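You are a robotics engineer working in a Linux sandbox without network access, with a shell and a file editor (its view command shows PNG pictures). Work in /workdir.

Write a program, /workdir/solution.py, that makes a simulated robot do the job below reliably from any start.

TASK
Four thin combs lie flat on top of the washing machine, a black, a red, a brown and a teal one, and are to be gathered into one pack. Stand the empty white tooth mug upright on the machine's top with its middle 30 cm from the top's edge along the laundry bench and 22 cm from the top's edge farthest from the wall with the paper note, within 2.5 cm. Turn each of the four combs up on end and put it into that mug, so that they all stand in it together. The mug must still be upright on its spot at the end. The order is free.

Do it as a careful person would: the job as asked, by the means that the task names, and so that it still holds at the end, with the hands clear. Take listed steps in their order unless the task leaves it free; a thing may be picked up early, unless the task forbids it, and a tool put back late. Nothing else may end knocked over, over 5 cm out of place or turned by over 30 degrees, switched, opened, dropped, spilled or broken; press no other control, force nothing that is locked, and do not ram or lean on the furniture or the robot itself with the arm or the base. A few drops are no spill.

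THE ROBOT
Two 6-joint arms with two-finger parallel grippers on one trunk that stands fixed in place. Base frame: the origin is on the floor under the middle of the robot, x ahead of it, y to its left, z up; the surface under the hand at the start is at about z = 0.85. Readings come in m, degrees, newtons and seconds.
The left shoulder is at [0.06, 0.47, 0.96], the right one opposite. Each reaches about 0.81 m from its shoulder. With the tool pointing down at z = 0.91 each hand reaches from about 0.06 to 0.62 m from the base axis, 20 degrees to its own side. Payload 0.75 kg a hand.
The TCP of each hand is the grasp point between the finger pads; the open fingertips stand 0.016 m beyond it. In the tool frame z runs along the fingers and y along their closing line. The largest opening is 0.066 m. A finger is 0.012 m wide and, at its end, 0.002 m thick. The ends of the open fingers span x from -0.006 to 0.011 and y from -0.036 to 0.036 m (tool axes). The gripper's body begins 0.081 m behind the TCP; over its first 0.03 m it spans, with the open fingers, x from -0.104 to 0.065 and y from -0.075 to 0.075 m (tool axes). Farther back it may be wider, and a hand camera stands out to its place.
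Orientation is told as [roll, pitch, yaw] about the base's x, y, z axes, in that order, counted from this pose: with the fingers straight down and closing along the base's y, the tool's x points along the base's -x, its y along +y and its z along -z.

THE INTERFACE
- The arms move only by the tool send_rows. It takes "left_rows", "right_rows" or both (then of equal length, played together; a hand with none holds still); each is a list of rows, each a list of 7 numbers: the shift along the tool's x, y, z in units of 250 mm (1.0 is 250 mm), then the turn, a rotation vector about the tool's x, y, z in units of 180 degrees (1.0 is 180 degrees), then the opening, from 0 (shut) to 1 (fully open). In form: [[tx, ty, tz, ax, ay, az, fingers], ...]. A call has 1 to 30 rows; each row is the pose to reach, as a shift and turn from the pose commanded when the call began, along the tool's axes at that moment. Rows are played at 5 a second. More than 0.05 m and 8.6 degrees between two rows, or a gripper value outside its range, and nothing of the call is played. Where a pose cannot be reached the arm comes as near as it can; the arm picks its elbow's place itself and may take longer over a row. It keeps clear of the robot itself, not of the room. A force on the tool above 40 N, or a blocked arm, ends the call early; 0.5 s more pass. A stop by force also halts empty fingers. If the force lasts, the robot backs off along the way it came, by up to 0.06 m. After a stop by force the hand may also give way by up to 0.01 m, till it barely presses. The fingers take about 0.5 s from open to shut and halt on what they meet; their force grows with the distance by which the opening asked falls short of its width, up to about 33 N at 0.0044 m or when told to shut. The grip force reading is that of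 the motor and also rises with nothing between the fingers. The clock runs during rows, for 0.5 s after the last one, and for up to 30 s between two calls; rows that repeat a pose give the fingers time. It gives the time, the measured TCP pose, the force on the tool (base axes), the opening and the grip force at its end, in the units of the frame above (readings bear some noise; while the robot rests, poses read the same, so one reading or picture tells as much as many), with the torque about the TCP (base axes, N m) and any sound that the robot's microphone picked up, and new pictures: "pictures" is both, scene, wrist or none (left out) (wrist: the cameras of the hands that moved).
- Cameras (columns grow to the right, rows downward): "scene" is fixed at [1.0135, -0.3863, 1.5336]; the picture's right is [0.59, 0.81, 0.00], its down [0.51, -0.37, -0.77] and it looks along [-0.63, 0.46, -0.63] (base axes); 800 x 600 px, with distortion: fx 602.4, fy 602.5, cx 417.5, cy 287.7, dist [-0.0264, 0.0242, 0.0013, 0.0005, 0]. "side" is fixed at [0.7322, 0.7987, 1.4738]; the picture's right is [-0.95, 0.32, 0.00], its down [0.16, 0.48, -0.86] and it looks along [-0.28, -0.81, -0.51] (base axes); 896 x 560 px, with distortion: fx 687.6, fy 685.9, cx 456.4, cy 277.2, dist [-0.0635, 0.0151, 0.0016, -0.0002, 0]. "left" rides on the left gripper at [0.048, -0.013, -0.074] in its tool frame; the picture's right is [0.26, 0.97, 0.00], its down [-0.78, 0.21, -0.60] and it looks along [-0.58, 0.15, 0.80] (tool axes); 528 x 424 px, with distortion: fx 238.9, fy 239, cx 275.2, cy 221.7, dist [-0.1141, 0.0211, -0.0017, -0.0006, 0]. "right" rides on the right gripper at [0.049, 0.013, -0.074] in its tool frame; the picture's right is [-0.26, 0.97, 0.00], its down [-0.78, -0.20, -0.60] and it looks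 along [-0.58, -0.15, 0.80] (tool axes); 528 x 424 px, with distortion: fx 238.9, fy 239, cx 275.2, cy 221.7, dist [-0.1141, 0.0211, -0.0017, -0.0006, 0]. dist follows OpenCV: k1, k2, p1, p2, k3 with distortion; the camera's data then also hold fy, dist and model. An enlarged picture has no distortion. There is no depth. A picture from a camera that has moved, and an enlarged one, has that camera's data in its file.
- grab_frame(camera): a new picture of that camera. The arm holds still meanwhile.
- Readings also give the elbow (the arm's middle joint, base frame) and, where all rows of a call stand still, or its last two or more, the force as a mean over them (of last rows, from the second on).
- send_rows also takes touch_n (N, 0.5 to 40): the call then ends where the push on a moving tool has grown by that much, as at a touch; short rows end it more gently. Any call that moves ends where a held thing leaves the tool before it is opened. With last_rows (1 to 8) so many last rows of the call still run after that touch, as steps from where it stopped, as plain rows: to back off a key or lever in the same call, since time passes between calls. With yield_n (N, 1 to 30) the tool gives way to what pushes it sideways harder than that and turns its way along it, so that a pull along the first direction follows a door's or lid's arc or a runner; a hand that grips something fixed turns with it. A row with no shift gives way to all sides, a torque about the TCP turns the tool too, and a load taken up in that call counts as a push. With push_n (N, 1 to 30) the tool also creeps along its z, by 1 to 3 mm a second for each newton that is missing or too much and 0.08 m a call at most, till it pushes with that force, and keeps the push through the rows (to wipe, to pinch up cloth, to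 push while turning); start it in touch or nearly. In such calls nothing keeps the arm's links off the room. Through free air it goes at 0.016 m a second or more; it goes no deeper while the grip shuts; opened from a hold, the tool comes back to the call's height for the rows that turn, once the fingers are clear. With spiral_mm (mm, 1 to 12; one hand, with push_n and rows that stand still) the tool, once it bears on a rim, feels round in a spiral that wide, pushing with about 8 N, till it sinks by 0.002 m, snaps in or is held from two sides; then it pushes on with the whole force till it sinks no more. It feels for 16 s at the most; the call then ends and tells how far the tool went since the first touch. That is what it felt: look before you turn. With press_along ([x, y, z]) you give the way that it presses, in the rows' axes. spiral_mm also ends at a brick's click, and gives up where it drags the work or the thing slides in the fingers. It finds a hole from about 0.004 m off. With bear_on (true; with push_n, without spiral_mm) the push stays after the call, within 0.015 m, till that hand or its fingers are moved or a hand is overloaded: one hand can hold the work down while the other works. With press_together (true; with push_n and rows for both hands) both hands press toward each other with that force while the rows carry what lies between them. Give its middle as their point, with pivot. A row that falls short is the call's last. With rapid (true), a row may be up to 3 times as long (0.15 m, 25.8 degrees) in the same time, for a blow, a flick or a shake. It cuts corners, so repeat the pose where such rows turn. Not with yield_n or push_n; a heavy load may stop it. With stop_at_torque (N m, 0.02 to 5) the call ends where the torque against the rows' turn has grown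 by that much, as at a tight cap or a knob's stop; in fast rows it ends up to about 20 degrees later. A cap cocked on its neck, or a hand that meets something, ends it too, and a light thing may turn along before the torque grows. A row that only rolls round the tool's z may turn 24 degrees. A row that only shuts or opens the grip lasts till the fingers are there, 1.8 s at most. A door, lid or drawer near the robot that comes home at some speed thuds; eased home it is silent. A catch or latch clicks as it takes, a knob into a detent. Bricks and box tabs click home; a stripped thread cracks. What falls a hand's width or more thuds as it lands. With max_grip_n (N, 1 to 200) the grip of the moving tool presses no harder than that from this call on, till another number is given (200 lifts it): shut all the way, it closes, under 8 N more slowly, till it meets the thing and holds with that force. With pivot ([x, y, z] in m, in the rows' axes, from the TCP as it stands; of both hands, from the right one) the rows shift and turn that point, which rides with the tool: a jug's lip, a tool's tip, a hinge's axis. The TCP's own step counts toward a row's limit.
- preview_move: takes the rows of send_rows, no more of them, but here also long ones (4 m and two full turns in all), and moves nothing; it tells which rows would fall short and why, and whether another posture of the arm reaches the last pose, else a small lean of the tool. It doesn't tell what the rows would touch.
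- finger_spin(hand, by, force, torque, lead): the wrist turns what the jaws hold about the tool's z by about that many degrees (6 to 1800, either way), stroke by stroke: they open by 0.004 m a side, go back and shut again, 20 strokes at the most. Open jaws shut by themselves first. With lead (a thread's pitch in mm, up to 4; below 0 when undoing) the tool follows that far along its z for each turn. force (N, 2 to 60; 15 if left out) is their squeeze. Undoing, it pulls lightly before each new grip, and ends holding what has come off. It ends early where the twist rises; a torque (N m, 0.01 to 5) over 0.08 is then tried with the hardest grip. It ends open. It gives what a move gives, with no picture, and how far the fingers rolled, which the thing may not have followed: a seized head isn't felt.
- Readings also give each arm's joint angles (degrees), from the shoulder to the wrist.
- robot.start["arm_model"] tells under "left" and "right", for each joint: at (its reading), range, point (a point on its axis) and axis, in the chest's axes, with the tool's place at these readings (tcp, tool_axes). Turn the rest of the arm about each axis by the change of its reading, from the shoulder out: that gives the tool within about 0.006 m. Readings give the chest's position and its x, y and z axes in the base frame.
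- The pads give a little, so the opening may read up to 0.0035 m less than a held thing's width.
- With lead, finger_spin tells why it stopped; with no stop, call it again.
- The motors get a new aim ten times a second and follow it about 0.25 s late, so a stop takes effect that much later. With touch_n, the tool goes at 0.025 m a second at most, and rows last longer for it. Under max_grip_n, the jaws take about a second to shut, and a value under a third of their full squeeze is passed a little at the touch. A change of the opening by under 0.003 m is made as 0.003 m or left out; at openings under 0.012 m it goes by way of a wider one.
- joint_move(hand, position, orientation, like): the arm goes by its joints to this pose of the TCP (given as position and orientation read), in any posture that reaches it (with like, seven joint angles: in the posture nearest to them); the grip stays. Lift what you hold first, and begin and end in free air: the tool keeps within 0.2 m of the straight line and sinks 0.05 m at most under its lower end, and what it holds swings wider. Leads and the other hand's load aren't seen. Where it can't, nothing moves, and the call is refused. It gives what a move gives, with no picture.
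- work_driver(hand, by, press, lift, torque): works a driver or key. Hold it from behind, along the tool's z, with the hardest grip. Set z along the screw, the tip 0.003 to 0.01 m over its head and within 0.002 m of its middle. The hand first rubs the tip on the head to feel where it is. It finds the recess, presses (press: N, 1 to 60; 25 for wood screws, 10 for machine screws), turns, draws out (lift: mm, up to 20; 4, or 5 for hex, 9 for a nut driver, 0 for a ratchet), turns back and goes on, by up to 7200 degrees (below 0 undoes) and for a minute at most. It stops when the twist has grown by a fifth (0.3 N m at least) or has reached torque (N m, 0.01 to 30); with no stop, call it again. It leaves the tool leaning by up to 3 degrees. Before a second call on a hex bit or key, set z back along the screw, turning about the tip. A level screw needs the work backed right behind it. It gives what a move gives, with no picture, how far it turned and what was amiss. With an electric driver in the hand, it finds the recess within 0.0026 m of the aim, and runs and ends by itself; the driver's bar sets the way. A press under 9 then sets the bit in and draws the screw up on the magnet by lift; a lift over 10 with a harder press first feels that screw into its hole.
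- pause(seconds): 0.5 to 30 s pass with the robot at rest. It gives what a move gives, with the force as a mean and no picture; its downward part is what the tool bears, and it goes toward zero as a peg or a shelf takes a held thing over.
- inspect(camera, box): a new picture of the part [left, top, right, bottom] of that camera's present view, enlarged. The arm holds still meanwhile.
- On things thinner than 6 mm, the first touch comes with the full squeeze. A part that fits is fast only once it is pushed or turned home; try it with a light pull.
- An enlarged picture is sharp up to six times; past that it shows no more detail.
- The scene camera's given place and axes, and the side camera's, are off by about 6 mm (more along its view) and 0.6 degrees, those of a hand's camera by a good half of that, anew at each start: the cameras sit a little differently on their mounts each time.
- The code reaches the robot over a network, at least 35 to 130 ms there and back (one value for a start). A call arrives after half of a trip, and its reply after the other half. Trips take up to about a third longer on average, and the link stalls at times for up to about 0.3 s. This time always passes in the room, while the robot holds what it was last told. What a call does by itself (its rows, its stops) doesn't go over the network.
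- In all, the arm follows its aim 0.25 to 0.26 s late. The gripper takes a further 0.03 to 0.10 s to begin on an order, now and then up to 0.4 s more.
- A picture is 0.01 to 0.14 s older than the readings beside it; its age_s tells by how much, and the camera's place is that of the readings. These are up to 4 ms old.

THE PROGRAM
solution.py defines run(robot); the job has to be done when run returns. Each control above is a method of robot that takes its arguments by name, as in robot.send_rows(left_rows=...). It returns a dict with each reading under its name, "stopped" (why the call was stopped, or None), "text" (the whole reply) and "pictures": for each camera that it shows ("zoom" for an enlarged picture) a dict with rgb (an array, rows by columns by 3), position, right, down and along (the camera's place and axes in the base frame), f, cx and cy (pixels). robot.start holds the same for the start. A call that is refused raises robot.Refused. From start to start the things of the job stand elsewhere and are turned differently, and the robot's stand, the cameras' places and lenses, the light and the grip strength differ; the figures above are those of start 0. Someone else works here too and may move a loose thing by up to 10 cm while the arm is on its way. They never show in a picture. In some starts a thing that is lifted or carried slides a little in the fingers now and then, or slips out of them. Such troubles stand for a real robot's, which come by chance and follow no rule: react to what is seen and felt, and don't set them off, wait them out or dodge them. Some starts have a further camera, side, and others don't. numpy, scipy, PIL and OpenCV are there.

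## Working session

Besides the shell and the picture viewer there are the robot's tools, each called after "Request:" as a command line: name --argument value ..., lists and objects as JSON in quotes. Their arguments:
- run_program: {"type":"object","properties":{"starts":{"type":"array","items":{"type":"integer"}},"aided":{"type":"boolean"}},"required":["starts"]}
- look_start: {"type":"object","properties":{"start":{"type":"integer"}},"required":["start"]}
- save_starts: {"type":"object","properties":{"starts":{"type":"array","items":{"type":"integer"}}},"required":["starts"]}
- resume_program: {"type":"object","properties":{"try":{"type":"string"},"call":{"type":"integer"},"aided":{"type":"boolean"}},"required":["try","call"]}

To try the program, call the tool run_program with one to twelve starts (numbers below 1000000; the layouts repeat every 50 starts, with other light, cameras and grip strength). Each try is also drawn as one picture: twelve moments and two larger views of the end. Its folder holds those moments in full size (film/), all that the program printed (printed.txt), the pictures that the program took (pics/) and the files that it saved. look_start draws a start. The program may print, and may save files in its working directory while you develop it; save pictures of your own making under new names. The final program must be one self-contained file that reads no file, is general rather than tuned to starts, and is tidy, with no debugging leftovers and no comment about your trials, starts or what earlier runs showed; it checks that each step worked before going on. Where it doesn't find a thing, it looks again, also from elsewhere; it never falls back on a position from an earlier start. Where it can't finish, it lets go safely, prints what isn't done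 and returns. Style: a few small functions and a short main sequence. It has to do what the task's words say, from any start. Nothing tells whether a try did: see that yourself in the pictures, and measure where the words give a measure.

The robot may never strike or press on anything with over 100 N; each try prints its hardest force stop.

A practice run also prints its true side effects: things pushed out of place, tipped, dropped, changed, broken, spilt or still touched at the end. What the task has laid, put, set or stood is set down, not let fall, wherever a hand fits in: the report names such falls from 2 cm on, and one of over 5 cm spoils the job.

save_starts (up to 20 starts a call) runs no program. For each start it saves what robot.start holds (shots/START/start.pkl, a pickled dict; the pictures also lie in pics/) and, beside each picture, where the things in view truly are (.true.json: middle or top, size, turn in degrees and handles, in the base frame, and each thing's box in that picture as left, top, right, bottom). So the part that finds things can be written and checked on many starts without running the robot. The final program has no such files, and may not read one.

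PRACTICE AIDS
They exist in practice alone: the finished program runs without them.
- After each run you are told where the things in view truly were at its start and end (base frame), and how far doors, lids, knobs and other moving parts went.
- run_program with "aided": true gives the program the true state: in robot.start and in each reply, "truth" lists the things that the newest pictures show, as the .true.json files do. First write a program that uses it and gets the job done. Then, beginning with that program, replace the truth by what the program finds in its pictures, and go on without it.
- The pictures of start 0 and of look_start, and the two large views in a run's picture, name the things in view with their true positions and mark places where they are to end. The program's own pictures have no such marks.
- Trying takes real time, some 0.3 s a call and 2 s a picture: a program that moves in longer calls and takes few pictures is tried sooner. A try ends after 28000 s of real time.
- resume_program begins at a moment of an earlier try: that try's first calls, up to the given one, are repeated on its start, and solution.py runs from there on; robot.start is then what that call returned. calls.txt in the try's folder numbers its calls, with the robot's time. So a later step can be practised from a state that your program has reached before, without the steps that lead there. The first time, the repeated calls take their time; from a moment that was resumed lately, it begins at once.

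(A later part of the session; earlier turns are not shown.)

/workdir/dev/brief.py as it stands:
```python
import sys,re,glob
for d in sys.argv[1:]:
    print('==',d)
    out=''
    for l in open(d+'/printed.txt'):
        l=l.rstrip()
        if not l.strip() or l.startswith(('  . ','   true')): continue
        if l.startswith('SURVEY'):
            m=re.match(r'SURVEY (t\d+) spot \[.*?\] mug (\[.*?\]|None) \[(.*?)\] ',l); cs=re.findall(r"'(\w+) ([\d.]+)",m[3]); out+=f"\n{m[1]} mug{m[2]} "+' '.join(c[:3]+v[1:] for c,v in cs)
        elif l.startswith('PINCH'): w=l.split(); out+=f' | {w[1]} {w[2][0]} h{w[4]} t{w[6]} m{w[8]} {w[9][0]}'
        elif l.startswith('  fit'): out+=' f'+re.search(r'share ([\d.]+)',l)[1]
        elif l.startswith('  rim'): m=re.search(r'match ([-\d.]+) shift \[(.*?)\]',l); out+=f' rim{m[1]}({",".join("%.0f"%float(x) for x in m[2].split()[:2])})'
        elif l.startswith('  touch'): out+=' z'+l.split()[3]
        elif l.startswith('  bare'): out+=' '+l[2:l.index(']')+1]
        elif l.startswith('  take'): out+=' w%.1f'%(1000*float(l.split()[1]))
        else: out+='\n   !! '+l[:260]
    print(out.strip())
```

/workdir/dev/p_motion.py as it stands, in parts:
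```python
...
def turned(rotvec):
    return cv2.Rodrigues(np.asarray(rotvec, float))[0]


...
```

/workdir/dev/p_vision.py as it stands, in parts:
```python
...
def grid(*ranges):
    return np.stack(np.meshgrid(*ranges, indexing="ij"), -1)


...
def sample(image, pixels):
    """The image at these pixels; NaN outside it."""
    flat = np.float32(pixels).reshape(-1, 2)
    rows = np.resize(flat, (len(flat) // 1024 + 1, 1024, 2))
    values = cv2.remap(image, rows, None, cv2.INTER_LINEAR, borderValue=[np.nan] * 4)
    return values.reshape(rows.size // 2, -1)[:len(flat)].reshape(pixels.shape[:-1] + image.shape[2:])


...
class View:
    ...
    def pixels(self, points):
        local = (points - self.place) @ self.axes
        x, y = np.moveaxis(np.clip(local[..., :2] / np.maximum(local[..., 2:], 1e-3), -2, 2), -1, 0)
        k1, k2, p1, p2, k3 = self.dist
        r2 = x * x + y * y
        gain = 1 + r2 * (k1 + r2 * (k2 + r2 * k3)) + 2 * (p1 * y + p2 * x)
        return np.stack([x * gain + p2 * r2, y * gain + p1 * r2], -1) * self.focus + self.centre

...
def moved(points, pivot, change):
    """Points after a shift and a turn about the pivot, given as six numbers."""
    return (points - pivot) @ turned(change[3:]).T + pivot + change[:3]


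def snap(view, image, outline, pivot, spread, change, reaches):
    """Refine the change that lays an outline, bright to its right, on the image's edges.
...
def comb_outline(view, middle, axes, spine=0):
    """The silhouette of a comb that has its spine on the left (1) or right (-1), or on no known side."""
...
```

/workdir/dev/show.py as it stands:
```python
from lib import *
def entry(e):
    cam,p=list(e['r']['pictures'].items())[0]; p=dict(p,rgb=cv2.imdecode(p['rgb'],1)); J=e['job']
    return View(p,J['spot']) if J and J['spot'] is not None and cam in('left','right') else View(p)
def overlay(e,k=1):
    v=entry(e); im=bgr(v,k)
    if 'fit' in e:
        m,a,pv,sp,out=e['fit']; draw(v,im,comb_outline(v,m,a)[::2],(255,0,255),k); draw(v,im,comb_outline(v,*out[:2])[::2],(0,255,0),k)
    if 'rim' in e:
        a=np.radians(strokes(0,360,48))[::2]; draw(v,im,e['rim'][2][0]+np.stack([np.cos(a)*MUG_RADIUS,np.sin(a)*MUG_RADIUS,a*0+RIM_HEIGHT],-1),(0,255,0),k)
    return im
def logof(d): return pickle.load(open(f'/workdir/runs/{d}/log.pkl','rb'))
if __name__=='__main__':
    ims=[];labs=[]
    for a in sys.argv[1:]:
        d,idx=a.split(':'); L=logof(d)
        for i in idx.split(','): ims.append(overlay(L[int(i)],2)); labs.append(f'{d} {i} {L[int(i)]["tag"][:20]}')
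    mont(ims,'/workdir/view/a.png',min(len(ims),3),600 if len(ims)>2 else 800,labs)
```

Request:
run_program --starts '[13,14,15,16,17,18,19,20]'

```text
start 13: the program ran to its end; ended at 287 s after 169 calls; force stops 0; side effects: none; picture: runs/013_start13/film.png
truly, at the start (base frame, m): tooth mug middle [0.288, 0.05, 0.899], turned -90.0 degrees; washing machine top top [0.6, 0.16, 0.85], turned -90.0 degrees; comb middle [0.295, -0.156, 0.852], turned 91.0 degrees; comb middle [0.337, -0.031, 0.852], turned 180.0 degrees; comb middle [0.396, 0.159, 0.852], turned -103.0 degrees; comb middle [0.377, 0.311, 0.852], turned -13.0 degrees; wristwatch middle [0.381, -0.187, 0.855], turned 170.0 degrees
truly, at the end (base frame, m): tooth mug middle [0.485, 0.047, 0.899], turned -75.0 degrees; washing machine top top [0.6, 0.16, 0.85], turned -90.0 degrees; comb middle [0.5, 0.038, 0.934], turned -34.0 degrees; comb middle [0.495, 0.04, 0.934], turned -34.0 degrees; comb middle [0.504, 0.035, 0.934], turned 146.0 degrees; comb middle [0.492, 0.044, 0.934], turned 149.0 degrees; wristwatch middle [0.381, -0.187, 0.855], turned 170.0 degrees; cleaning cloth middle [0.337, 0.558, 0.851], its own corners [[0.221, 0.667, 0.851], [0.227, 0.449, 0.851], [0.447, 0.454, 0.851], [0.441, 0.672, 0.851]], 100% lying open
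truly, parts that move: washing machine soap drawer slides from 0 (shut) to 200 (open) mm: 0 at the start, 0 to 0 on the way, 0 at the end; washing machine program dial turns from 0 (shut) to 315 (open) degrees: -0 at the start, -0 to -0 on the way, -0 at the end; washing machine power button slides from 0 (shut) to 2 (open) mm: -0 at the start, -0 to -0 on the way, -0 at the end

start 14: the program ran to its end; ended at 414 s after 252 calls; force stops 0; side effects: none; picture: runs/013_start14/film.png
truly, at the start (base frame, m): tooth mug middle [0.34, 0.017, 0.899], turned -90.0 degrees; washing machine top top [0.6, 0.16, 0.85], turned -90.0 degrees; comb middle [0.4, -0.153, 0.852], turned 0.0 degrees; comb middle [0.415, -0.077, 0.852], turned 18.0 degrees; comb middle [0.377, 0.149, 0.852], turned 2.0 degrees; comb middle [0.414, 0.291, 0.852], turned 46.0 degrees; wristwatch middle [0.433, -0.22, 0.855], turned 170.0 degrees; washing machine soap drawer middle [0.377, -0.108, 0.742], slid to 0.0 (shut 0.0, open 0.2)
truly, at the end (base frame, m): tooth mug middle [0.49, 0.039, 0.899], turned -113.0 degrees; washing machine top top [0.6, 0.16, 0.85], turned -90.0 degrees; comb middle [0.5, 0.041, 0.937], turned -13.0 degrees; comb middle [0.501, 0.034, 0.934], turned -28.0 degrees; comb middle [0.509, 0.03, 0.934], turned 152.0 degrees; comb middle [0.505, 0.032, 0.934], turned 152.0 degrees; wristwatch middle [0.433, -0.22, 0.855], turned 170.0 degrees; cleaning cloth middle [0.337, 0.558, 0.851], its own corners [[0.221, 0.667, 0.851], [0.227, 0.449, 0.851], [0.447, 0.454, 0.851], [0.441, 0.672, 0.851]], 100% lying open
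truly, parts that move: washing machine soap drawer slides from 0 (shut) to 200 (open) mm: 0 at the start, 0 to 0 on the way, 0 at the end; washing machine program dial turns from 0 (shut) to 315 (open) degrees: -0 at the start, -0 to -0 on the way, -0 at the end

start 15: the program ran to its end; ended at 386 s after 237 calls; force stops 0; side effects: none; picture: runs/013_start15/film.png
truly, at the start (base frame, m): tooth mug middle [0.454, -0.066, 0.899], turned -171.0 degrees; washing machine top top [0.7, 0.06, 0.85], turned -90.0 degrees; comb middle [0.5, -0.251, 0.852], turned 0.0 degrees; comb middle [0.512, -0.173, 0.852], turned -13.0 degrees; comb middle [0.497, 0.096, 0.852], turned -27.0 degrees; comb middle [0.58, 0.19, 0.852], turned -2.0 degrees; wristwatch middle [0.533, -0.318, 0.855], turned 170.0 degrees
truly, at the end (base frame, m): tooth mug middle [0.589, -0.054, 0.899], turned -167.0 degrees; washing machine top top [0.7, 0.06, 0.85], turned -90.0 degrees; comb middle [0.608, -0.046, 0.934], turned -158.0 degrees; comb middle [0.604, -0.047, 0.934], turned -158.0 degrees; comb middle [0.596, -0.052, 0.934], turned 19.0 degrees; comb middle [0.6, -0.049, 0.934], turned 22.0 degrees; cleaning cloth middle [0.437, 0.458, 0.851], its own corners [[0.321, 0.567, 0.851], [0.327, 0.349, 0.851], [0.547, 0.354, 0.851], [0.541, 0.572, 0.851]], 100% lying open; wristwatch middle [0.533, -0.318, 0.855], turned 170.0 degrees

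start 16: the program ran to its end; ended at 821 s after 461 calls; force stops 0; side effects: none; picture: runs/013_start16/film.png
truly, at the start (base frame, m): tooth mug middle [0.473, 0.0, 0.899], turned -90.0 degrees; washing machine top top [0.7, 0.11, 0.85], turned -90.0 degrees; comb middle [0.457, -0.157, 0.852], turned 174.0 degrees; comb middle [0.525, -0.083, 0.852], turned -4.0 degrees; comb middle [0.471, 0.133, 0.852], turned -14.0 degrees; comb middle [0.633, 0.215, 0.852], turned -83.0 degrees; wristwatch middle [0.566, -0.237, 0.855], turned 170.0 degrees
truly, at the end (base frame, m): tooth mug middle [0.589, 0.0, 0.899], turned -94.0 degrees; washing machine top top [0.7, 0.11, 0.85], turned -90.0 degrees; comb middle [0.604, -0.007, 0.933], turned 152.0 degrees; comb middle [0.599, -0.006, 0.933], turned -28.0 degrees; comb middle [0.608, -0.01, 0.934], turned 149.0 degrees; comb middle [0.597, -0.005, 0.939], turned 152.0 degrees
truly, parts that move: washing machine soap drawer slides from 0 (shut) to 200 (open) mm: 0 at the start, 0 to 0 on the way, 0 at the end

start 17: the program ran to its end; ended at 553 s after 325 calls; force stops 0; side effects: none; picture: runs/013_start17/film.png
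truly, at the start (base frame, m): tooth mug middle [0.402, -0.044, 0.899], turned 42.0 degrees; washing machine top top [0.65, 0.06, 0.85], turned -90.0 degrees; comb middle [0.408, -0.22, 0.852], turned 0.0 degrees; comb middle [0.408, -0.15, 0.852], turned 0.0 degrees; comb middle [0.408, 0.1, 0.852], turned 0.0 degrees; comb middle [0.534, 0.172, 0.852], turned 81.0 degrees; wristwatch middle [0.441, -0.287, 0.855], turned 170.0 degrees
truly, at the end (base frame, m): tooth mug middle [0.533, -0.053, 0.899], turned 54.0 degrees; washing machine top top [0.65, 0.06, 0.85], turned -90.0 degrees; comb middle [0.553, -0.043, 0.934], turned -158.0 degrees; comb middle [0.549, -0.046, 0.934], turned -158.0 degrees; comb middle [0.544, -0.047, 0.934], turned 22.0 degrees; comb middle [0.537, -0.042, 0.935], turned -141.0 degrees; wristwatch middle [0.441, -0.287, 0.855], turned 170.0 degrees; cleaning cloth middle [0.387, 0.458, 0.851], its own corners [[0.271, 0.567, 0.851], [0.277, 0.349, 0.851], [0.497, 0.354, 0.851], [0.491, 0.572, 0.851]], 100% lying open
truly, parts that move: washing machine soap drawer slides from 0 (shut) to 200 (open) mm: 0 at the start, 0 to 0 on the way, 0 at the end; washing liquid dispenser pump slides from 0 (shut) to 13 (open) mm: -0 at the start, -0 to -0 on the way, -0 at the end

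start 18: the program ran to its end; ended at 394 s after 240 calls; force stops 0; side effects: none; picture: runs/013_start18/film.png
truly, at the start (base frame, m): tooth mug middle [0.404, 0.023, 0.899], turned -109.0 degrees; washing machine top top [0.65, 0.16, 0.85], turned -90.0 degrees; comb middle [0.45, -0.157, 0.852], turned 0.0 degrees; comb middle [0.377, -0.078, 0.852], turned -166.0 degrees; comb middle [0.46, 0.159, 0.852], turned 175.0 degrees; comb middle [0.455, 0.263, 0.852], turned -27.0 degrees; wristwatch middle [0.483, -0.224, 0.855], turned 170.0 degrees; washing machine soap drawer middle [0.427, -0.108, 0.742], slid to 0.0 (shut 0.0, open 0.2)
truly, at the end (base frame, m): tooth mug middle [0.531, 0.044, 0.899], turned -106.0 degrees; washing machine top top [0.65, 0.16, 0.85], turned -90.0 degrees; comb middle [0.537, 0.041, 0.934], turned -24.0 degrees; comb middle [0.54, 0.036, 0.934], turned 156.0 degrees; comb middle [0.55, 0.036, 0.934], turned -24.0 degrees; comb middle [0.546, 0.037, 0.934], turned 156.0 degrees; wristwatch middle [0.483, -0.224, 0.855], turned 170.0 degrees
truly, parts that move: washing machine soap drawer slides from 0 (shut) to 200 (open) mm: 0 at the start, 0 to 0 on the way, 0 at the end; washing machine program dial turns from 0 (shut) to 315 (open) degrees: -0 at the start, -0 to -0 on the way, -0 at the end; washing machine power button slides from 0 (shut) to 2 (open) mm: -0 at the start, -0 to -0 on the way, -0 at the end

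start 19: the program ran to its end; ended at 409 s after 253 calls; force stops 0; side effects: none; picture: runs/013_start19/film.png
truly, at the start (base frame, m): tooth mug middle [0.373, 0.006, 0.899], turned -95.0 degrees; washing machine top top [0.65, 0.11, 0.85], turned -90.0 degrees; comb middle [0.479, -0.17, 0.852], turned 0.0 degrees; comb middle [0.479, -0.1, 0.852], turned 0.0 degrees; comb middle [0.479, 0.15, 0.852], turned 0.0 degrees; comb middle [0.613, 0.176, 0.852], turned -77.0 degrees; wristwatch middle [0.512, -0.237, 0.855], turned 170.0 degrees; cleaning cloth middle [0.387, 0.508, 0.851], its own corners [[0.271, 0.617, 0.851], [0.277, 0.399, 0.851], [0.497, 0.404, 0.851], [0.491, 0.622, 0.851]], 100% lying open
truly, at the end (base frame, m): tooth mug middle [0.54, -0.002, 0.899], turned -87.0 degrees; washing machine top top [0.65, 0.11, 0.85], turned -90.0 degrees; comb middle [0.558, 0.01, 0.934], turned -149.0 degrees; comb middle [0.554, 0.008, 0.934], turned -149.0 degrees; comb middle [0.55, 0.005, 0.934], turned 31.0 degrees; comb middle [0.546, 0.003, 0.934], turned 31.0 degrees; wristwatch middle [0.512, -0.237, 0.855], turned 170.0 degrees; cleaning cloth middle [0.387, 0.508, 0.851], its own corners [[0.271, 0.617, 0.851], [0.277, 0.399, 0.851], [0.497, 0.404, 0.851], [0.491, 0.622, 0.851]], 100% lying open

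start 20: the program ran to its end; ended at 322 s after 200 calls; force stops 0; side effects: none; picture: runs/013_start20/film.png
truly, at the start (base frame, m): tooth mug middle [0.349, -0.04, 0.899], turned -85.0 degrees; washing machine top top [0.6, 0.06, 0.85], turned -90.0 degrees; comb middle [0.44, -0.201, 0.852], turned 179.0 degrees; comb middle [0.409, -0.151, 0.852], turned 0.0 degrees; comb middle [0.489, 0.034, 0.852], turned -2.0 degrees; comb middle [0.418, 0.197, 0.852], turned -13.0 degrees; wristwatch middle [0.457, -0.287, 0.855], turned 170.0 degrees
truly, at the end (base frame, m): tooth mug middle [0.481, -0.052, 0.899], turned -82.0 degrees; washing machine top top [0.6, 0.06, 0.85], turned -90.0 degrees; comb middle [0.501, -0.042, 0.934], turned 27.0 degrees; comb middle [0.496, -0.044, 0.934], turned -153.0 degrees; comb middle [0.492, -0.046, 0.934], turned -153.0 degrees; comb middle [0.488, -0.048, 0.934], turned 27.0 degrees; wristwatch middle [0.457, -0.287, 0.855], turned 170.0 degrees; cleaning cloth middle [0.337, 0.458, 0.851], its own corners [[0.221, 0.567, 0.851], [0.227, 0.349, 0.851], [0.447, 0.354, 0.851], [0.441, 0.572, 0.851]], 100% lying open; washing machine soap drawer middle [0.377, -0.208, 0.742], slid to 0.0 (shut 0.0, open 0.2)
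truly, parts that move: washing machine soap drawer slides from 0 (shut) to 200 (open) mm: 0 at the start, 0 to 0 on the way, 0 at the end
```

```bash
cd /workdir/dev; python brief.py ../runs/013_start* | cut -c1-240
```

```text
== ../runs/013_start13
t6 mug[-192.    4.] bla.89 bro.94 red.93 tea.96 rim0.99(3,2) rim0.86(3,0) w4.2 z+1.2
t43 mug[ 9. -2.] red.78 bla.89 bro.95 tea.96 rim0.88(4,15) | red l h255 t30 m31 d f1.00 f1.00 z+4.3 w32.7 f0.91 rim0.58(-1,-1) rim0.73(0,-2)
t118 mug[ 9. -3.] bla.88 bro.95 tea.96 | teal l h270 t30 m29 d f0.96 f0.99 z+4.7 w33.0 f0.93 rim0.52(-1,0) rim0.76(1,-2)
t175 mug[ 9. -3.] bla.88 bro.95 | brown l h0 t40 m28 d f1.00 f1.00 z+4.6 w33.0 f0.88 rim0.55(-4,-1) rim0.82(-0,0)
t230 mug[ 9. -3.] bla.89 | black l h348 t15 m23 d f1.00 f1.00 bare [17. 20.] z+5.3 w33.0 f0.85 rim0.56(7,-2) rim0.74(-1,2)
t287 mug[ 9. -3.] 
   !! The four combs stand in the mug on its spot.
== ../runs/013_start14
t6 mug[-139.  -34.] bla.84 red.95 bro.96 tea.98 rim0.85(4,3) rim0.65(-2,-4) w6.7 z+6.8
t43 mug[ -5. -14.] bla.84 red.94 bro.96 tea.98 rim0.81(4,-2) rim0.62(-2,-2) w5.5 z+0.3
t78 mug[ 8. -8.] red.95 bla.84 bro.96 tea.98 rim0.93(4,2) | red l h3 t30 m31 d f0.98 f0.95 z+7.3 w33.1 f0.95 rim0.67(0,1) rim0.82(-4,-4)
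t148 mug[ 9. -7.] bla.84 bro.96 tea.98 | black l h45 t30 m31 d f0.96 f0.97 z+6.5 w33.1 f0.87 rim0.67(0,-0) rim0.75(-4,-4)
t206 mug[10. -8.] bro.96 tea.98 | brown r h18 t30 m19 r f1.00 f1.00 z+2.4 w33.1 z+2.7
t252 mug[10. -8.] bro.98 tea.98 | brown l h270 t30 m31 d f1.00 f1.00 z+5.7 w32.9 f0.86 rim0.59(-1,0) rim0.75(-5,-5)
t308 mug[ 9. -6.] tea.98 | teal r h0 t30 m19 r f1.00 f1.00 z+2.6 w33.1 z+4.3
t358 mug[ 9. -6.] tea.99 | teal l h270 t30 m31 d f1.00 f0.92 z+5.7 w32.9 f0.92 rim0.63(0,-2) rim0.72(-4,-4)
t414 mug[10. -8.] 
   !! The four combs stand in the mug on its spot.
== ../runs/013_start15
t6 mug[-128.  -11.] tea.99 bla.95 red.97 bro.98 rim0.91(7,-4) rim0.60(-0,-2) w7.5 z+2.7
t41 mug[ 9. -5.] tea.99 bro.98 bla.95 red.97 rim0.90(1,4) | teal r h0 t30 m31 d f1.00 f1.00 z+7.4 w32.8 f0.94 rim0.58(0,2) rim0.77(2,-4)
t110 mug[ 9. -4.] red.96 bro.98 bla.95 | brown r h345 t30 m31 d f1.00 f0.66
   !! Looking again, as the brown comb is not where it was seen.
t131 mug[ 9. -4.] bro.86 red.96 bla.95 | brown r h348 t30 m31 d f1.00 f0.97 z+5.5 w32.8 f0.92 rim0.51(-0,0) rim0.73(3,-4)
t186 mug[10. -4.] red.96 bla.95 | black l h357 t30 m19 r f0.97 f0.98 z+3.5 w32.8 z-0.9
t230 mug[10. -4.] red.96 bla.97 | black r h87 t30 m31 d f1.00 f1.00 z+7.0 w33.0 f0.84 rim0.52(-1,0) rim0.78(4,-3)
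t284 mug[10. -4.] red.96 | red l h333 t30 m19 r f1.00 f1.00 z+3.8 w33.0 z-1.5
t330 mug[ 9. -3.] red.95 | red r h87 t30 m31 d f1.00 f1.00 z+6.5 w33.0 f0.80 rim0.42(1,-1) rim0.72(1,-4)
t385 mug[10. -3.] 
   !! The four combs stand in the mug on its spot.
== ../runs/013_start16
t6 mug[-107.    1.] bla.84 tea.99 red.97 bro.98 rim0.70(-4,-6) rim0.44(-2,4) w9.3 z+3.0
t44 mug[15.  0.] bla.84 red.97 tea.99 bro.98 rim0.68(-8,-4) rim0.55(1,4) w9.0 z+4.0
t81 mug[14.  3.] bla.84 red.97 tea.99 bro.98 rim0.66(-8,-4) rim0.56(0,4) w9.3 z+3.6
t118 mug[13.  0.] bla.84 red.97 tea.99 bro.98 rim0.69(-7,-4) rim0.57(0,3) w9.6 z+9.9
t155 mug[19.  0.] bla.84 red.97 tea.99 bro.98 rim0.71(-7,-4) rim0.55(0,4) w9.0 z+5.2
t192 mug[22. 10.] bla.84 red.95 tea.99 bro.98 rim0.73(-6,-4) rim0.54(0,4) w9.9 z+4.6
t228 mug[27. -1.] bro.98 bla.84 red.97 tea.99 rim0.63(-8,-8) rim0.56(1,1) w10.2 z+6.4
t268 mug[  9. -27.] bla.84 tea.99 red.97 bro.98 rim0.84(-2,-1) rim0.45(-7,6) w9.0 z+9.4
t305 mug[32. 15.] bla.84 red.88 tea.99 bro.98 rim0.76(-6,-6) rim0.48(-1,5) w9.0 z+3.0
t346 mug[14. -3.] bla.84 red.97 tea.99 bro.98 rim0.67(-7,-4) rim0.57(0,4) w6.7 z+1.7
t383 mug[15.  2.] bla.84 red.97 tea.99 bro.98 rim0.71(-8,-5) rim0.53(0,4) w8.3 z+2.1
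t420 mug[9. 1.] bla.84 red.97 tea.99 bro.98 rim0.98(-6,-6) | red l h345 t30 m31 d f1.00 f0.61
   !! Looking again, as the red comb is not where it was seen.
t455 mug[9. 2.] bla.84 red.91 tea.99 bro.98 | red l h345 t30 m31 d f1.00 f1.00 z+6.7 w32.6 f0.92 rim0.55(-0,-2) rim0.67(-1,2)
t511 mug[9. 1.] bla.84 tea.99 bro.98 | black l h276 t30 m24 d f0.69
   !! Looking again, as the black comb is not where it was seen.
t531 mug[9. 1.] bla.84 tea.99 bro.98 | teal r h354 t30 m19 r f1.00 f1.00 z+1.1 w32.6 z-10.8
t583 mug[9. 1.] bla.84 tea.97 bro.98 | teal l h267 t30 m31 d f1.00 f1.00 z+5.5 w32.6 f0.90 rim0.54(-1,0) rim0.71(2,0)
t646 mug[11.  1.] bla.84 bro.98 | brown r h357 t35 m18 r f1.00 f1.00 z+0.0 w32.6 z-9.3
t701 mug[10.  1.] bla.84 bro.97 | brown l h267 t25 m24 d f1.00 f1.00 z+5.7 w32.6 f0.92 rim0.55(-0,-2) rim0.74(-0,2)
t762 mug[10.  2.] bla.84 | black l h276 t30 m14 d f0.74 f0.74 z+14.8 w32.6 f0.89 rim0.64(0,-3) rim0.69(-2,4)
t820 mug[9. 3.] 
   !! The four combs stand in the mug on its spot.
== ../runs/013_start17
t6 mug[-130.    6.] red.94 tea.98 bla.93 bro.96 rim0.89(-17,-3) rim0.65(4,-4) w5.5 z+4.2
t41 mug[ 2. -4.] bro.96 tea.98 bla.89 red.94 rim1.00(-16,1) | brown r h0 t30 m31 d f1.00 f0.20
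   !! Looking again, as the brown comb is not where it was seen.
t76 mug[ 2. -3.] tea.98 bla.90 bro.89 red.94 | teal r h0 t30 m31 d f1.00 f1.00 z-3.0 w33.0 f0.96 rim0.72(-1,-1) rim0.84(6,-8)
t133 mug[ 3. -4.] bla.84 bro.88 red.94 | brown r h357 t30 m31 d f0.98 f0.97 z-6.0 w33.0 f0.94 rim0.76(-2,-0) rim0.84(6,-8)
t192 mug[ 2. -3.] bla.84 red.94 | red l h0 t30 m19 r f1.00 f1.00 z+4.0 w33.0 z+1.5
t239 mug[ 2. -3.] bla.84 red.98 | red r h87 t30 m31 d f1.00 f1.00 z-3.5 w33.0 f0.92 rim0.75(-0,-2) rim0.80(6,-8)
t298 mug[ 3. -1.] bla.84 | black l h261 t30 m18 r f0.76
   !! Looking again, as the black comb is not where it was seen.
t320 mug[ 3. -1.] bla.84 | black l h261 t30 m8 r f0.85
   !! Looking again, as the black comb is not where it was seen.
t341 mug[3. 0.] bla.84 | black l h261 t30 m-2 r f0.85
   !! Looking again, as the black comb is not where it was seen.
t363 mug[4. 1.] bla.84 | black l h261 t30 m-12 r f0.84
   !! Looking again, as the black comb is not where it was seen.
t384 mug[4. 1.] bla.84 | black l h261 t30 m-22 r f0.79 f0.87 z+10.1
   !! Looking again, as the left fingers shut to 0 mm.
t416 mug[4. 0.] bla.83 | black l h264 t40 m-34 r f0.92 f0.88 z+13.8
   !! Looking again, as the left fingers shut to 0 mm.
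t449 mug[4. 0.] bla.85 | black l h270 t30 m-41 r f0.91 f0.88 z+8.2 w33.0 z+3.4
t495 mug[3. 0.] bla.99 | black r h87 t30 m31 d f1.00 f1.00 z-3.2 w33.0 f0.94 rim0.83(-2,-4) rim0.77(7,-10)
t553 mug[ 3. -3.] 
   !! The four combs stand in the mug on its spot.
== ../runs/013_start18
t6 mug[-127.  -24.] bro.85 red.98 bla.97 tea.99 rim0.66(-16,-10) rim0.62(0,7) w5.7 z+1.9
t46 mug[ 0. -4.] bro.84 bla.97 red.97 tea.99 rim1.02(-23,0) | red l h354 t30 m31 d f0.98 f1.00 z+2.4 w32.7 f0.94 rim0.65(-2,-0) rim0.84(-2,0)
t118 mug[ 0. -5.] bro.84 bla.97 tea.99 | black l h333 t20 m30 d f0.97 f1.00 z+0.7 w32.7 f0.87 rim0.56(-6,4) rim0.87(-0,0)
t177 mug[ 1. -4.] bro.84 tea.99 | brown r h12 t30 m19 r f1.00 f1.00 z+3.2 w32.7 z+2.2
t224 mug[ 1. -4.] bro.97 tea.99 | brown l h273 t30 m31 d f1.00 f1.00 z+1.0 w32.7 f0.87 rim0.51(-1,-2) rim0.63(-1,2)
t283 mug[ 2. -4.] tea.99 | teal r h0 t30 m19 r f1.00 f1.00 z+3.7 w32.7 z+2.7
t334 mug[ 2. -4.] tea.98 | teal l h270 t30 m31 d f1.00 f1.00 z+1.1 w32.7 f0.88 rim0.66(-3,-1) rim0.82(-2,1)
t394 mug[ 2. -5.] 
   !! The four combs stand in the mug on its spot.
== ../runs/013_start19
t6 mug[-158.    9.] red.96 bro.98 tea.99 bla.97 rim0.82(2,-8) rim0.21(-10,3)
   !! Looking again, as the mug is not where it was seen.
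t28 mug[-86.  10.] red.96 tea.99 bla.97 bro.98 rim0.79(1,-8) rim0.51(-1,4) w8.7 z+2.4
t63 mug[9. 0.] red.96 tea.99 bla.97 bro.98 rim0.89(-4,1) | teal r h0 t30 m31 d f1.00 f1.00 z-1.6 w32.8 f0.94 rim0.79(0,0) rim0.86(1,-2)
t136 mug[9. 3.] red.94 bla.97 bro.98 | brown r h0 t30 m31 d f1.00 f1.00 z-2.2 w32.8 f0.94 rim0.78(0,-2) rim0.86(2,-2)
t194 mug[9. 1.] red.92 bla.97 | red l h0 t30 m19 r f1.00 f1.00 z+5.3 w32.8 z-1.5
t241 mug[9. 1.] red.96 bla.97 | red r h87 t30 m31 d f1.00 f1.00 z-1.7 w32.8 f0.90 rim0.76(1,-1) rim0.90(0,-2)
t300 mug[10.  1.] bla.97 | black l h282 t30 m4 r f0.98 f0.98 z+6.2 w32.8 z+2.5
t349 mug[10.  1.] bla.97 | black r h90 t30 m31 d f1.00 f1.00 z-1.7 w32.8 f0.87 rim0.77(0,-1) rim0.95(0,-1)
t409 mug[10.  1.] 
   !! The four combs stand in the mug on its spot.
== ../runs/013_start20
t6 mug[-131.   11.] bro.96 red.96 tea.97 bla.95 rim0.81(-12,10) rim0.54(-2,-2) w5.0 z+0.8
t39 mug[-1. -2.] red.82 tea.97 bla.95 bro.96 rim0.82(-8,4) | teal r h0 t30 m31 d f1.00 bare [17. 20.] f1.00 bare [17. 20.] z+6.5 w32.8 f0.96 rim0.73(0,-0) rim0.92(-4,5)
t110 mug[-1.  0.] bro.97 red.84 bla.95 | brown r h0 t30 m31 d f1.00 f1.00 z+2.6 w33.0 f0.88 rim0.83(0,-2) rim0.82(-2,4)
t164 mug[ 0. -3.] red.84 bla.95 | red r h357 t45 m21 d f1.00 f1.00 z+3.0 w33.0 f0.84 rim0.49(4,2) rim0.77(-4,3)
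t221 mug[ 0. -2.] bla.95 | black l h348 t30 m19 r f1.00 f1.00 z+6.3 w32.8 z+1.5
t265 mug[ 0. -2.] bla.98 | black r h90 t30 m31 d f1.00 f1.00 z+3.7 w33.0 f0.93 rim0.71(2,2) rim0.84(-6,3)
t322 mug[ 2. -1.] 
   !! The four combs stand in the mug on its spot.
```

```bash
cd /workdir/dev; grep -n -E "^  (fit|rim)|^PINCH" ../runs/013_start16/printed.txt | sed -n '1,6p;25,34p' | cut -c1-170; grep -n -E "^  (fit)|^PINCH" ../runs/013_start16/printed.txt | tail -5 | cut -c1-170;  grep -n -E "^  (fit)|^PINCH" ../runs/013_start17/printed.txt | sed -n '18,40p' | cut -c1-170; sed -n 1,16p ../runs/013_start16/printed.txt | cut -c1-200
```

```text
5:  rim sight_mug<move_mug match 0.70 shift [-3.5 -6.   0. ] pic 2
7:  rim sight_mug<move_mug match 0.44 shift [-2.   3.5  0. ] pic 3
20:  rim sight_mug<move_mug match 0.68 shift [-8. -4.  0.] pic 6
22:  rim sight_mug<move_mug match 0.55 shift [1.  3.5 0. ] pic 7
35:  rim sight_mug<move_mug match 0.66 shift [-8.  -4.5  0. ] pic 10
37:  rim sight_mug<move_mug match 0.56 shift [0.5 3.5 0. ] pic 11
175:  fit pinch<stand_comb share 1.00 shift [-8.  -3.2 -6.6] rot [-0.2  0.   1.3] pic 47
177:  fit pinch<stand_comb share 0.61 shift [  8.1 -17.7   2.8] rot [-13.3  -6.8   0.5] pic 48
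183:PINCH red left heading 345 tilt 30 merit 31 direct
186:  fit pinch<stand_comb share 1.00 shift [-8.8 -2.9 -6.9] rot [-0.1 -0.   1.1] pic 51
188:  fit pinch<stand_comb share 1.00 shift [ 0.1 -0.8  0.5] rot [-0.1  0.  -0.1] pic 52
197:  fit turn_up<stand_comb share 0.92 shift [ 5.9 -2.5  1. ] rot [-0.4  0.6 -0.4] pic 53
199:  rim sight_mug<stand_comb match 0.55 shift [-0.5 -1.5  0. ] pic 54
204:  rim sight_mug<note_foremost<stand_comb match 0.67 shift [-1.   1.5  0. ] pic 55
209:PINCH black left heading 276 tilt 30 merit 24 direct
212:  fit pinch<stand_comb share 0.69 shift [-12.8  15.2  -4.1] rot [ 2.5 -5.6  0.7] pic 58
298:  fit turn_up<stand_comb share 0.92 shift [ 8.6 -4.9  0.6] rot [ 0.5  3.3 -0.1] pic 78
310:PINCH black left heading 276 tilt 30 merit 14 direct
313:  fit pinch<stand_comb share 0.74 shift [-12.9  15.1  -4.3] rot [ 2.2 -5.8  0.6] pic 83
315:  fit pinch<stand_comb share 0.74 shift [  6.  -13.5   4.7] rot [3.6 2.5 0.3] pic 84
324:  fit turn_up<stand_comb share 0.89 shift [ 13.5  -8.7 -20.5] rot [-2.7  6.5  1.3] pic 85
119:  fit turn_up<stand_comb share 0.92 shift [-0.9 -3.5  4.2] rot [-1.7  0.8 -0.7] pic 31
131:PINCH black left heading 261 tilt 30 merit 18 relay
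134:  fit pinch<relay share 0.76 shift [ 1.1 14.3 -5.9] rot [-2.2 -3.3  1.4] pic 36
140:PINCH black left heading 261 tilt 30 merit 8 relay
143:  fit pinch<relay share 0.85 shift [ 1.  18.3 -2.7] rot [-12.1  -1.4   1.1] pic 39
149:PINCH black left heading 261 tilt 30 merit -2 relay
152:  fit pinch<relay share 0.85 shift [ 1.5 19.7 -0.4] rot [-14.1  -1.1   1.1] pic 42
158:PINCH black left heading 261 tilt 30 merit -12 relay
161:  fit pinch<relay share 0.84 shift [ 1.5 19.7  0.1] rot [-15.   -0.9   1.1] pic 45
167:PINCH black left heading 261 tilt 30 merit -22 relay
170:  fit pinch<relay share 0.79 shift [ 1.1 14.6 -5.5] rot [-3.3 -3.3  1.2] pic 48
172:  fit pinch<relay share 0.87 shift [-7.  -3.3  4.1] rot [-7.2  2.5  0.4] pic 49
181:PINCH black left heading 264 tilt 40 merit -34 relay
184:  fit pinch<relay share 0.92 shift [-2.1 15.8 -6.8] rot [-7.  -1.6  1.7] pic 52
186:  fit pinch<relay share 0.88 shift [-12.3  -5.6   0.1] rot [ 0.9  0.5 -0.4] pic 53
195:PINCH black left heading 270 tilt 30 merit -41 relay
198:  fit pinch<relay share 0.91 shift [-1.8 17.7 -4.4] rot [-2.2 -3.1  0.3] pic 56
200:  fit pinch<relay share 0.88 shift [-4.7 -5.6  2.2] rot [0.6 1.4 0.2] pic 57
214:PINCH black right heading 87 tilt 30 merit 31 direct
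217:  fit pinch<stand_comb share 1.00 shift [-1.  12.1 14.9] rot [ 3.2 -3.5 -4.4] pic 60
219:  fit pinch<stand_comb share 1.00 shift [-2.3  1.1  5.6] rot [ 0.2  0.3 -0.5] pic 61
228:  fit turn_up<stand_comb share 0.94 shift [-0.7 -3.2  4.3] rot [-0.8  0.8 -1.2] pic 62
  . swing<park<park r t3 [ 0.171 -0.25   1.119] e [ 1.4  0.1 -0.9] [ 0.2 -0.1 -0.3] F [5.2, 7.5, 9.4] w 0.0659 sl 35
  . swing<park<park l t6 [0.171 0.251 1.12 ] e [ 1.   0.5 -0.3] [ 0.  -0.1  0.3] F [4.6, -7.1, 9.0] w 0.0659 sl 35
SURVEY t6 spot [0.588 0.003] mug [-107.    1.] ['black 0.84 0.643,0.222 96', 'teal 0.99 0.467,-0.153 174', 'red 0.97 0.482,0.136 165', 'brown 0.98 0.535,-0.080 177'] [] pic 1
  . swing<move_mug l t16 [0.4   0.06  1.069] e [ 0.4 -0.  -1. ] [ 0.  -0.2  0.1] F [-6.5, 11.6, -2.5] w 0.0339 sl 42
  rim sight_mug<move_mug match 0.70 shift [-3.5 -6.   0. ] pic 2
  . settle<move_mug l t19 [0.482 0.03  0.986] e [-0.8 -0.6  0.8] [ 0.2 -0.  -0.2] F [-9.9, 14.9, 0.6] w 0.0339 sl 32
  rim sight_mug<move_mug match 0.44 shift [-2.   3.5  0. ] pic 3
  . move_mug l t22 [0.482 0.032 0.949] e [ 0.9 -2.   9.6] [-0.8 -0.9 -0. ] F [1.1, -5.4, 11.2] w 0.0339 sl 28
  take 0.0093 32.6
  . move_mug l t24 [0.482 0.034 0.969] e [1.1 2.2 0.7] [ 0.2 -0.3  0. ] F [-0.8, 1.7, -8.9] w 0.0061 sl 30
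  . move_mug l t27 [0.587 0.032 0.966] e [-0.9  1.3 -2.6] [ 0.2  0.2 -0. ] F [-16.0, 17.7, -2.0] w 0.0061 sl 30
  . touch_down<move_mug l t28 [0.588 0.031 0.951] e [-0.4 -0.1 -1.7] [-0.2  0.6  0.1] F [0.8, -2.3, 6.7] w 0.0061 sl 28
  touch move_mug at +3.0 side [ 1.1 -0.6] z [3.3, 3.3, 3.1, 3.0, 3.0] Fz [8.9, 11.2, 6.5]
  . move_mug l t35 [0.59  0.031 1.002] e [-0.9 -0.4  3.6] [-0.1  0.  -0.3] F [-0.9, 1.9, -9.2] w 0.0342 sl 26
  . park<park l t36 [0.59  0.031 1.034] e [0.1 0.4 1.8] [0.  0.1 0.1] F [-0.5, 1.5, -8.4] w 0.0342 sl 21
  . park<park l t38 [0.591 0.031 1.069] e [ 0.9 -0.2 -1.5] [0.2 0.1 0. ] F [-20.1, 22.7, -8.8] w 0.0342 sl 12
```

```bash
cd /workdir/dev; python show.py 013_start16:2,3,7,58,84,85 013_start17:36,39,57
```

```text
(no output)
```

View /workdir/view/a.png

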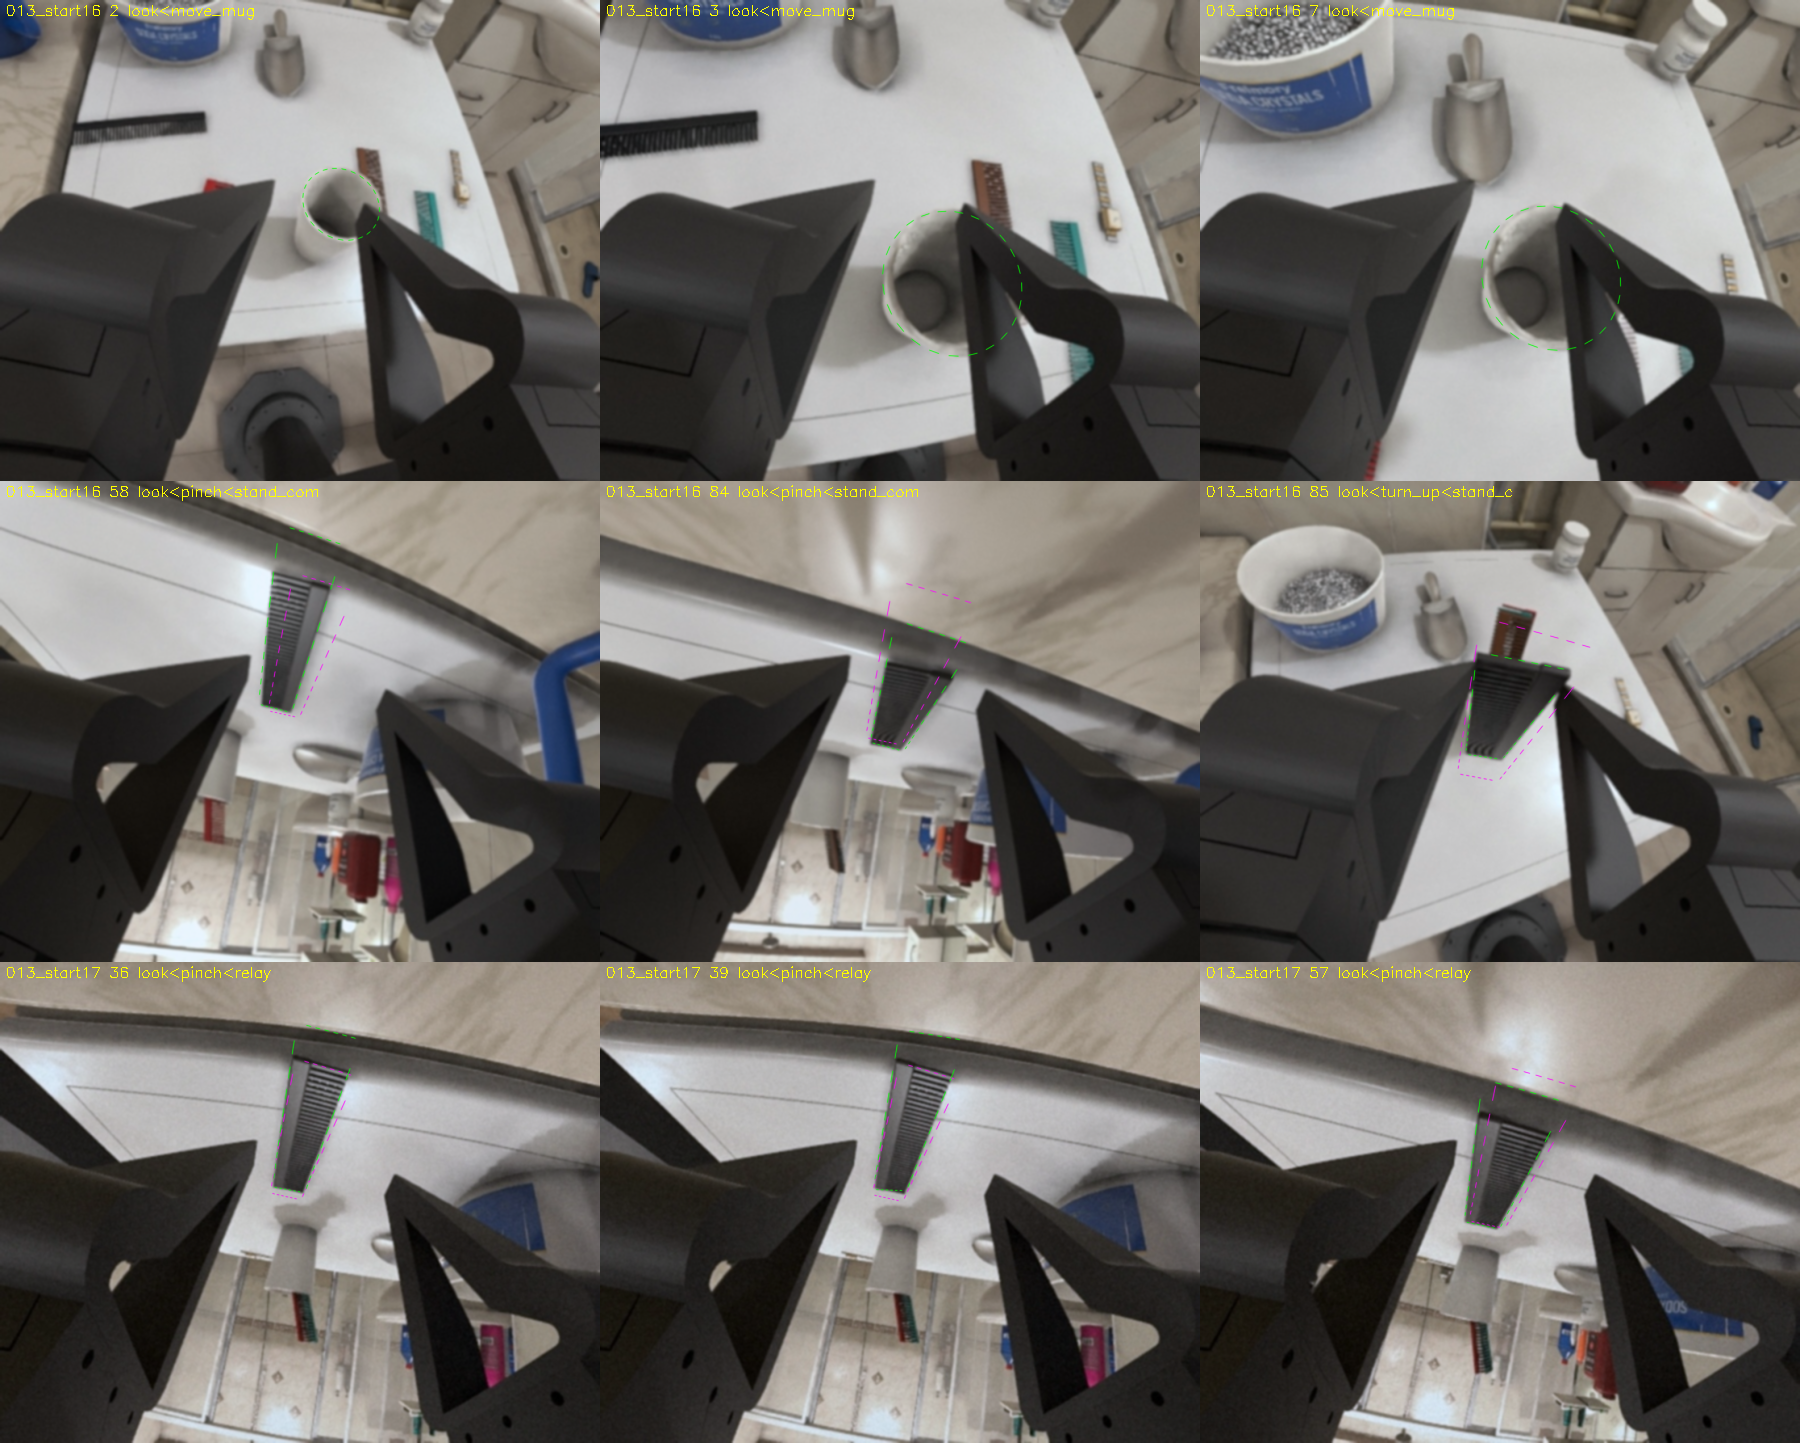

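```bash
cd /workdir/dev; cat > t_fit2.py <<'E'
from show import *
import glob,sys
from multiprocessing import Pool
cv2.setNumThreads(1)
def fit2(view, middle, axes, pivot, spread, power, log):
    random = np.random.default_rng(0)
    outline = comb_outline(view, middle, axes)[::2] - pivot
    weight = np.linalg.norm(np.diff(view.pixels(outline + pivot), axis=1)[:, 0], axis=1) ** power
    image = np.log(view.white + log) * (0.45+log) if log else view.white
    change, cover = np.zeros(6), np.diag(spread ** 2)
    for reach in (9, 8, 7, 6, 5, 4, 3, 3):
        tries = random.multivariate_normal(change, cover, 2500)
        turns = Rotation.from_rotvec(tries[:, 3:]).as_matrix()
        middles, normals = view.normals(np.einsum("tij,nej->tnei", turns, outline) + (pivot + tries[:, :3])[:, None, None])
        steps = sample(image, middles + reach * normals) - sample(image, middles - reach * normals)
        match = np.nan_to_num(np.tanh(steps / 0.3)) @ weight / weight.sum() - 0.008 * ((tries / spread) ** 2).sum(1)
        best = tries[np.argsort(-match)[:40]]
        change, cover = best.mean(0), 2 * np.cov(best.T)
    rough = moved(middle, pivot, change), turned(change[3:]) @ axes
    lines = rough[0] + grid(np.linspace(-0.075, 0, 90), [0.011, -0.011], [0.002])[:, :, 0] @ rough[1].T
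    left, right = np.nanmean(abs(np.diff(sample(view.rgb, view.pixels(lines)), axis=0)), axis=(0, 2))
    spine = 1 if left < right else -1
    outline = (comb_outline(view, *rough, spine) - rough[0]) @ turned(change[3:]) + middle
    change, share = snap(view, view.white, outline, pivot, spread, change, (5, 3, 2, 2))
    return moved(middle, pivot, change), turned(change[3:]) @ axes, share
HARD={'013_start16':[58,83],'013_start17':[36,39,42,45,48,52,56],'010_start4':[11,12],'011_start12':[18],'011_start8':[40]}
if __name__=='__main__':
  for d,idx in HARD.items():
    L=logof(d)
    for i in idx:
        e=L[i]; v=entry(e); m,a,pv,sp,out=e['fit']; s=f'{d[4:]} {i} '
        for power,log in ((0,0),(1,0),(0,0.05),(1,0.05)):
            o=fit2(v,m,a,pv,sp,power,log); s+=' | %.2f %s'%(o[2],np.round(1000*((o[0]-o[1][:,0]*0.055)-(m-a[:,0]*0.055))@a).astype(int))
        print(s)
E
python t_fit2.py; nproc
```

```text
start16 58  | 0.68 [-16 -12  -9] | 1.00 [  7 -11  -7] | 0.68 [-16 -12  -9] | 1.00 [  7 -11  -7]
start16 83  | 0.72 [-16 -12 -10] | 1.00 [  8 -12  -7] | 0.72 [-16 -12 -10] | 1.00 [  8 -12  -7]
start17 36  | 0.76 [-14  -3  -9] | 0.76 [-14  -3  -9] | 0.76 [-14  -3  -9] | 0.76 [-14  -3  -9]
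start17 39  | 0.85 [-18  -3  -4] | 0.85 [-18  -3  -4] | 0.82 [-15  -3  -9] | 0.98 [ 3 -2 -8]
start17 42  | 0.85 [-20  -3  -1] | 0.85 [-20  -3  -1] | 0.90 [-19  -3  -2] | 0.99 [ 3 -2 -7]
start17 45  | 0.84 [-20  -3  -1] | 0.84 [-20  -3   0] | 0.84 [-20  -3   0] | 0.84 [-20  -3  -1]
start17 48  | 0.80 [-14  -2  -9] | 0.79 [-14  -2  -9] | 0.80 [-14  -2  -9] | 0.99 [ 3 -2 -7]
start17 52  | 0.92 [-15  -5  -8] | 0.92 [-15  -5  -8] | 0.92 [-15  -5  -8] | 0.92 [-15  -5  -8]
start17 56  | 0.91 [-18  -2  -7] | 0.91 [-18  -2  -7] | 0.91 [-18  -2  -7] | 0.99 [-1 -2 -7]
start4 11  | 1.00 [-8  9 -1] | 1.00 [-8  9 -2] | 1.00 [-8  9 -2] | 1.00 [-8  9 -1]
start4 12  | 1.00 [-2  0 -1] | 1.00 [-2  0 -1] | 1.00 [-2  0 -1] | 1.00 [-2  0 -1]
start12 18  | 0.96 [ -3   5 -10] | 0.96 [ -3   5 -10] | 0.96 [ -3   5 -10] | 0.96 [ -3   5 -10]
start8 40  | 0.99 [-8 -4 -4] | 0.99 [-8 -4 -4] | 0.99 [-8 -4 -4] | 0.99 [-8 -4 -4]
2
```

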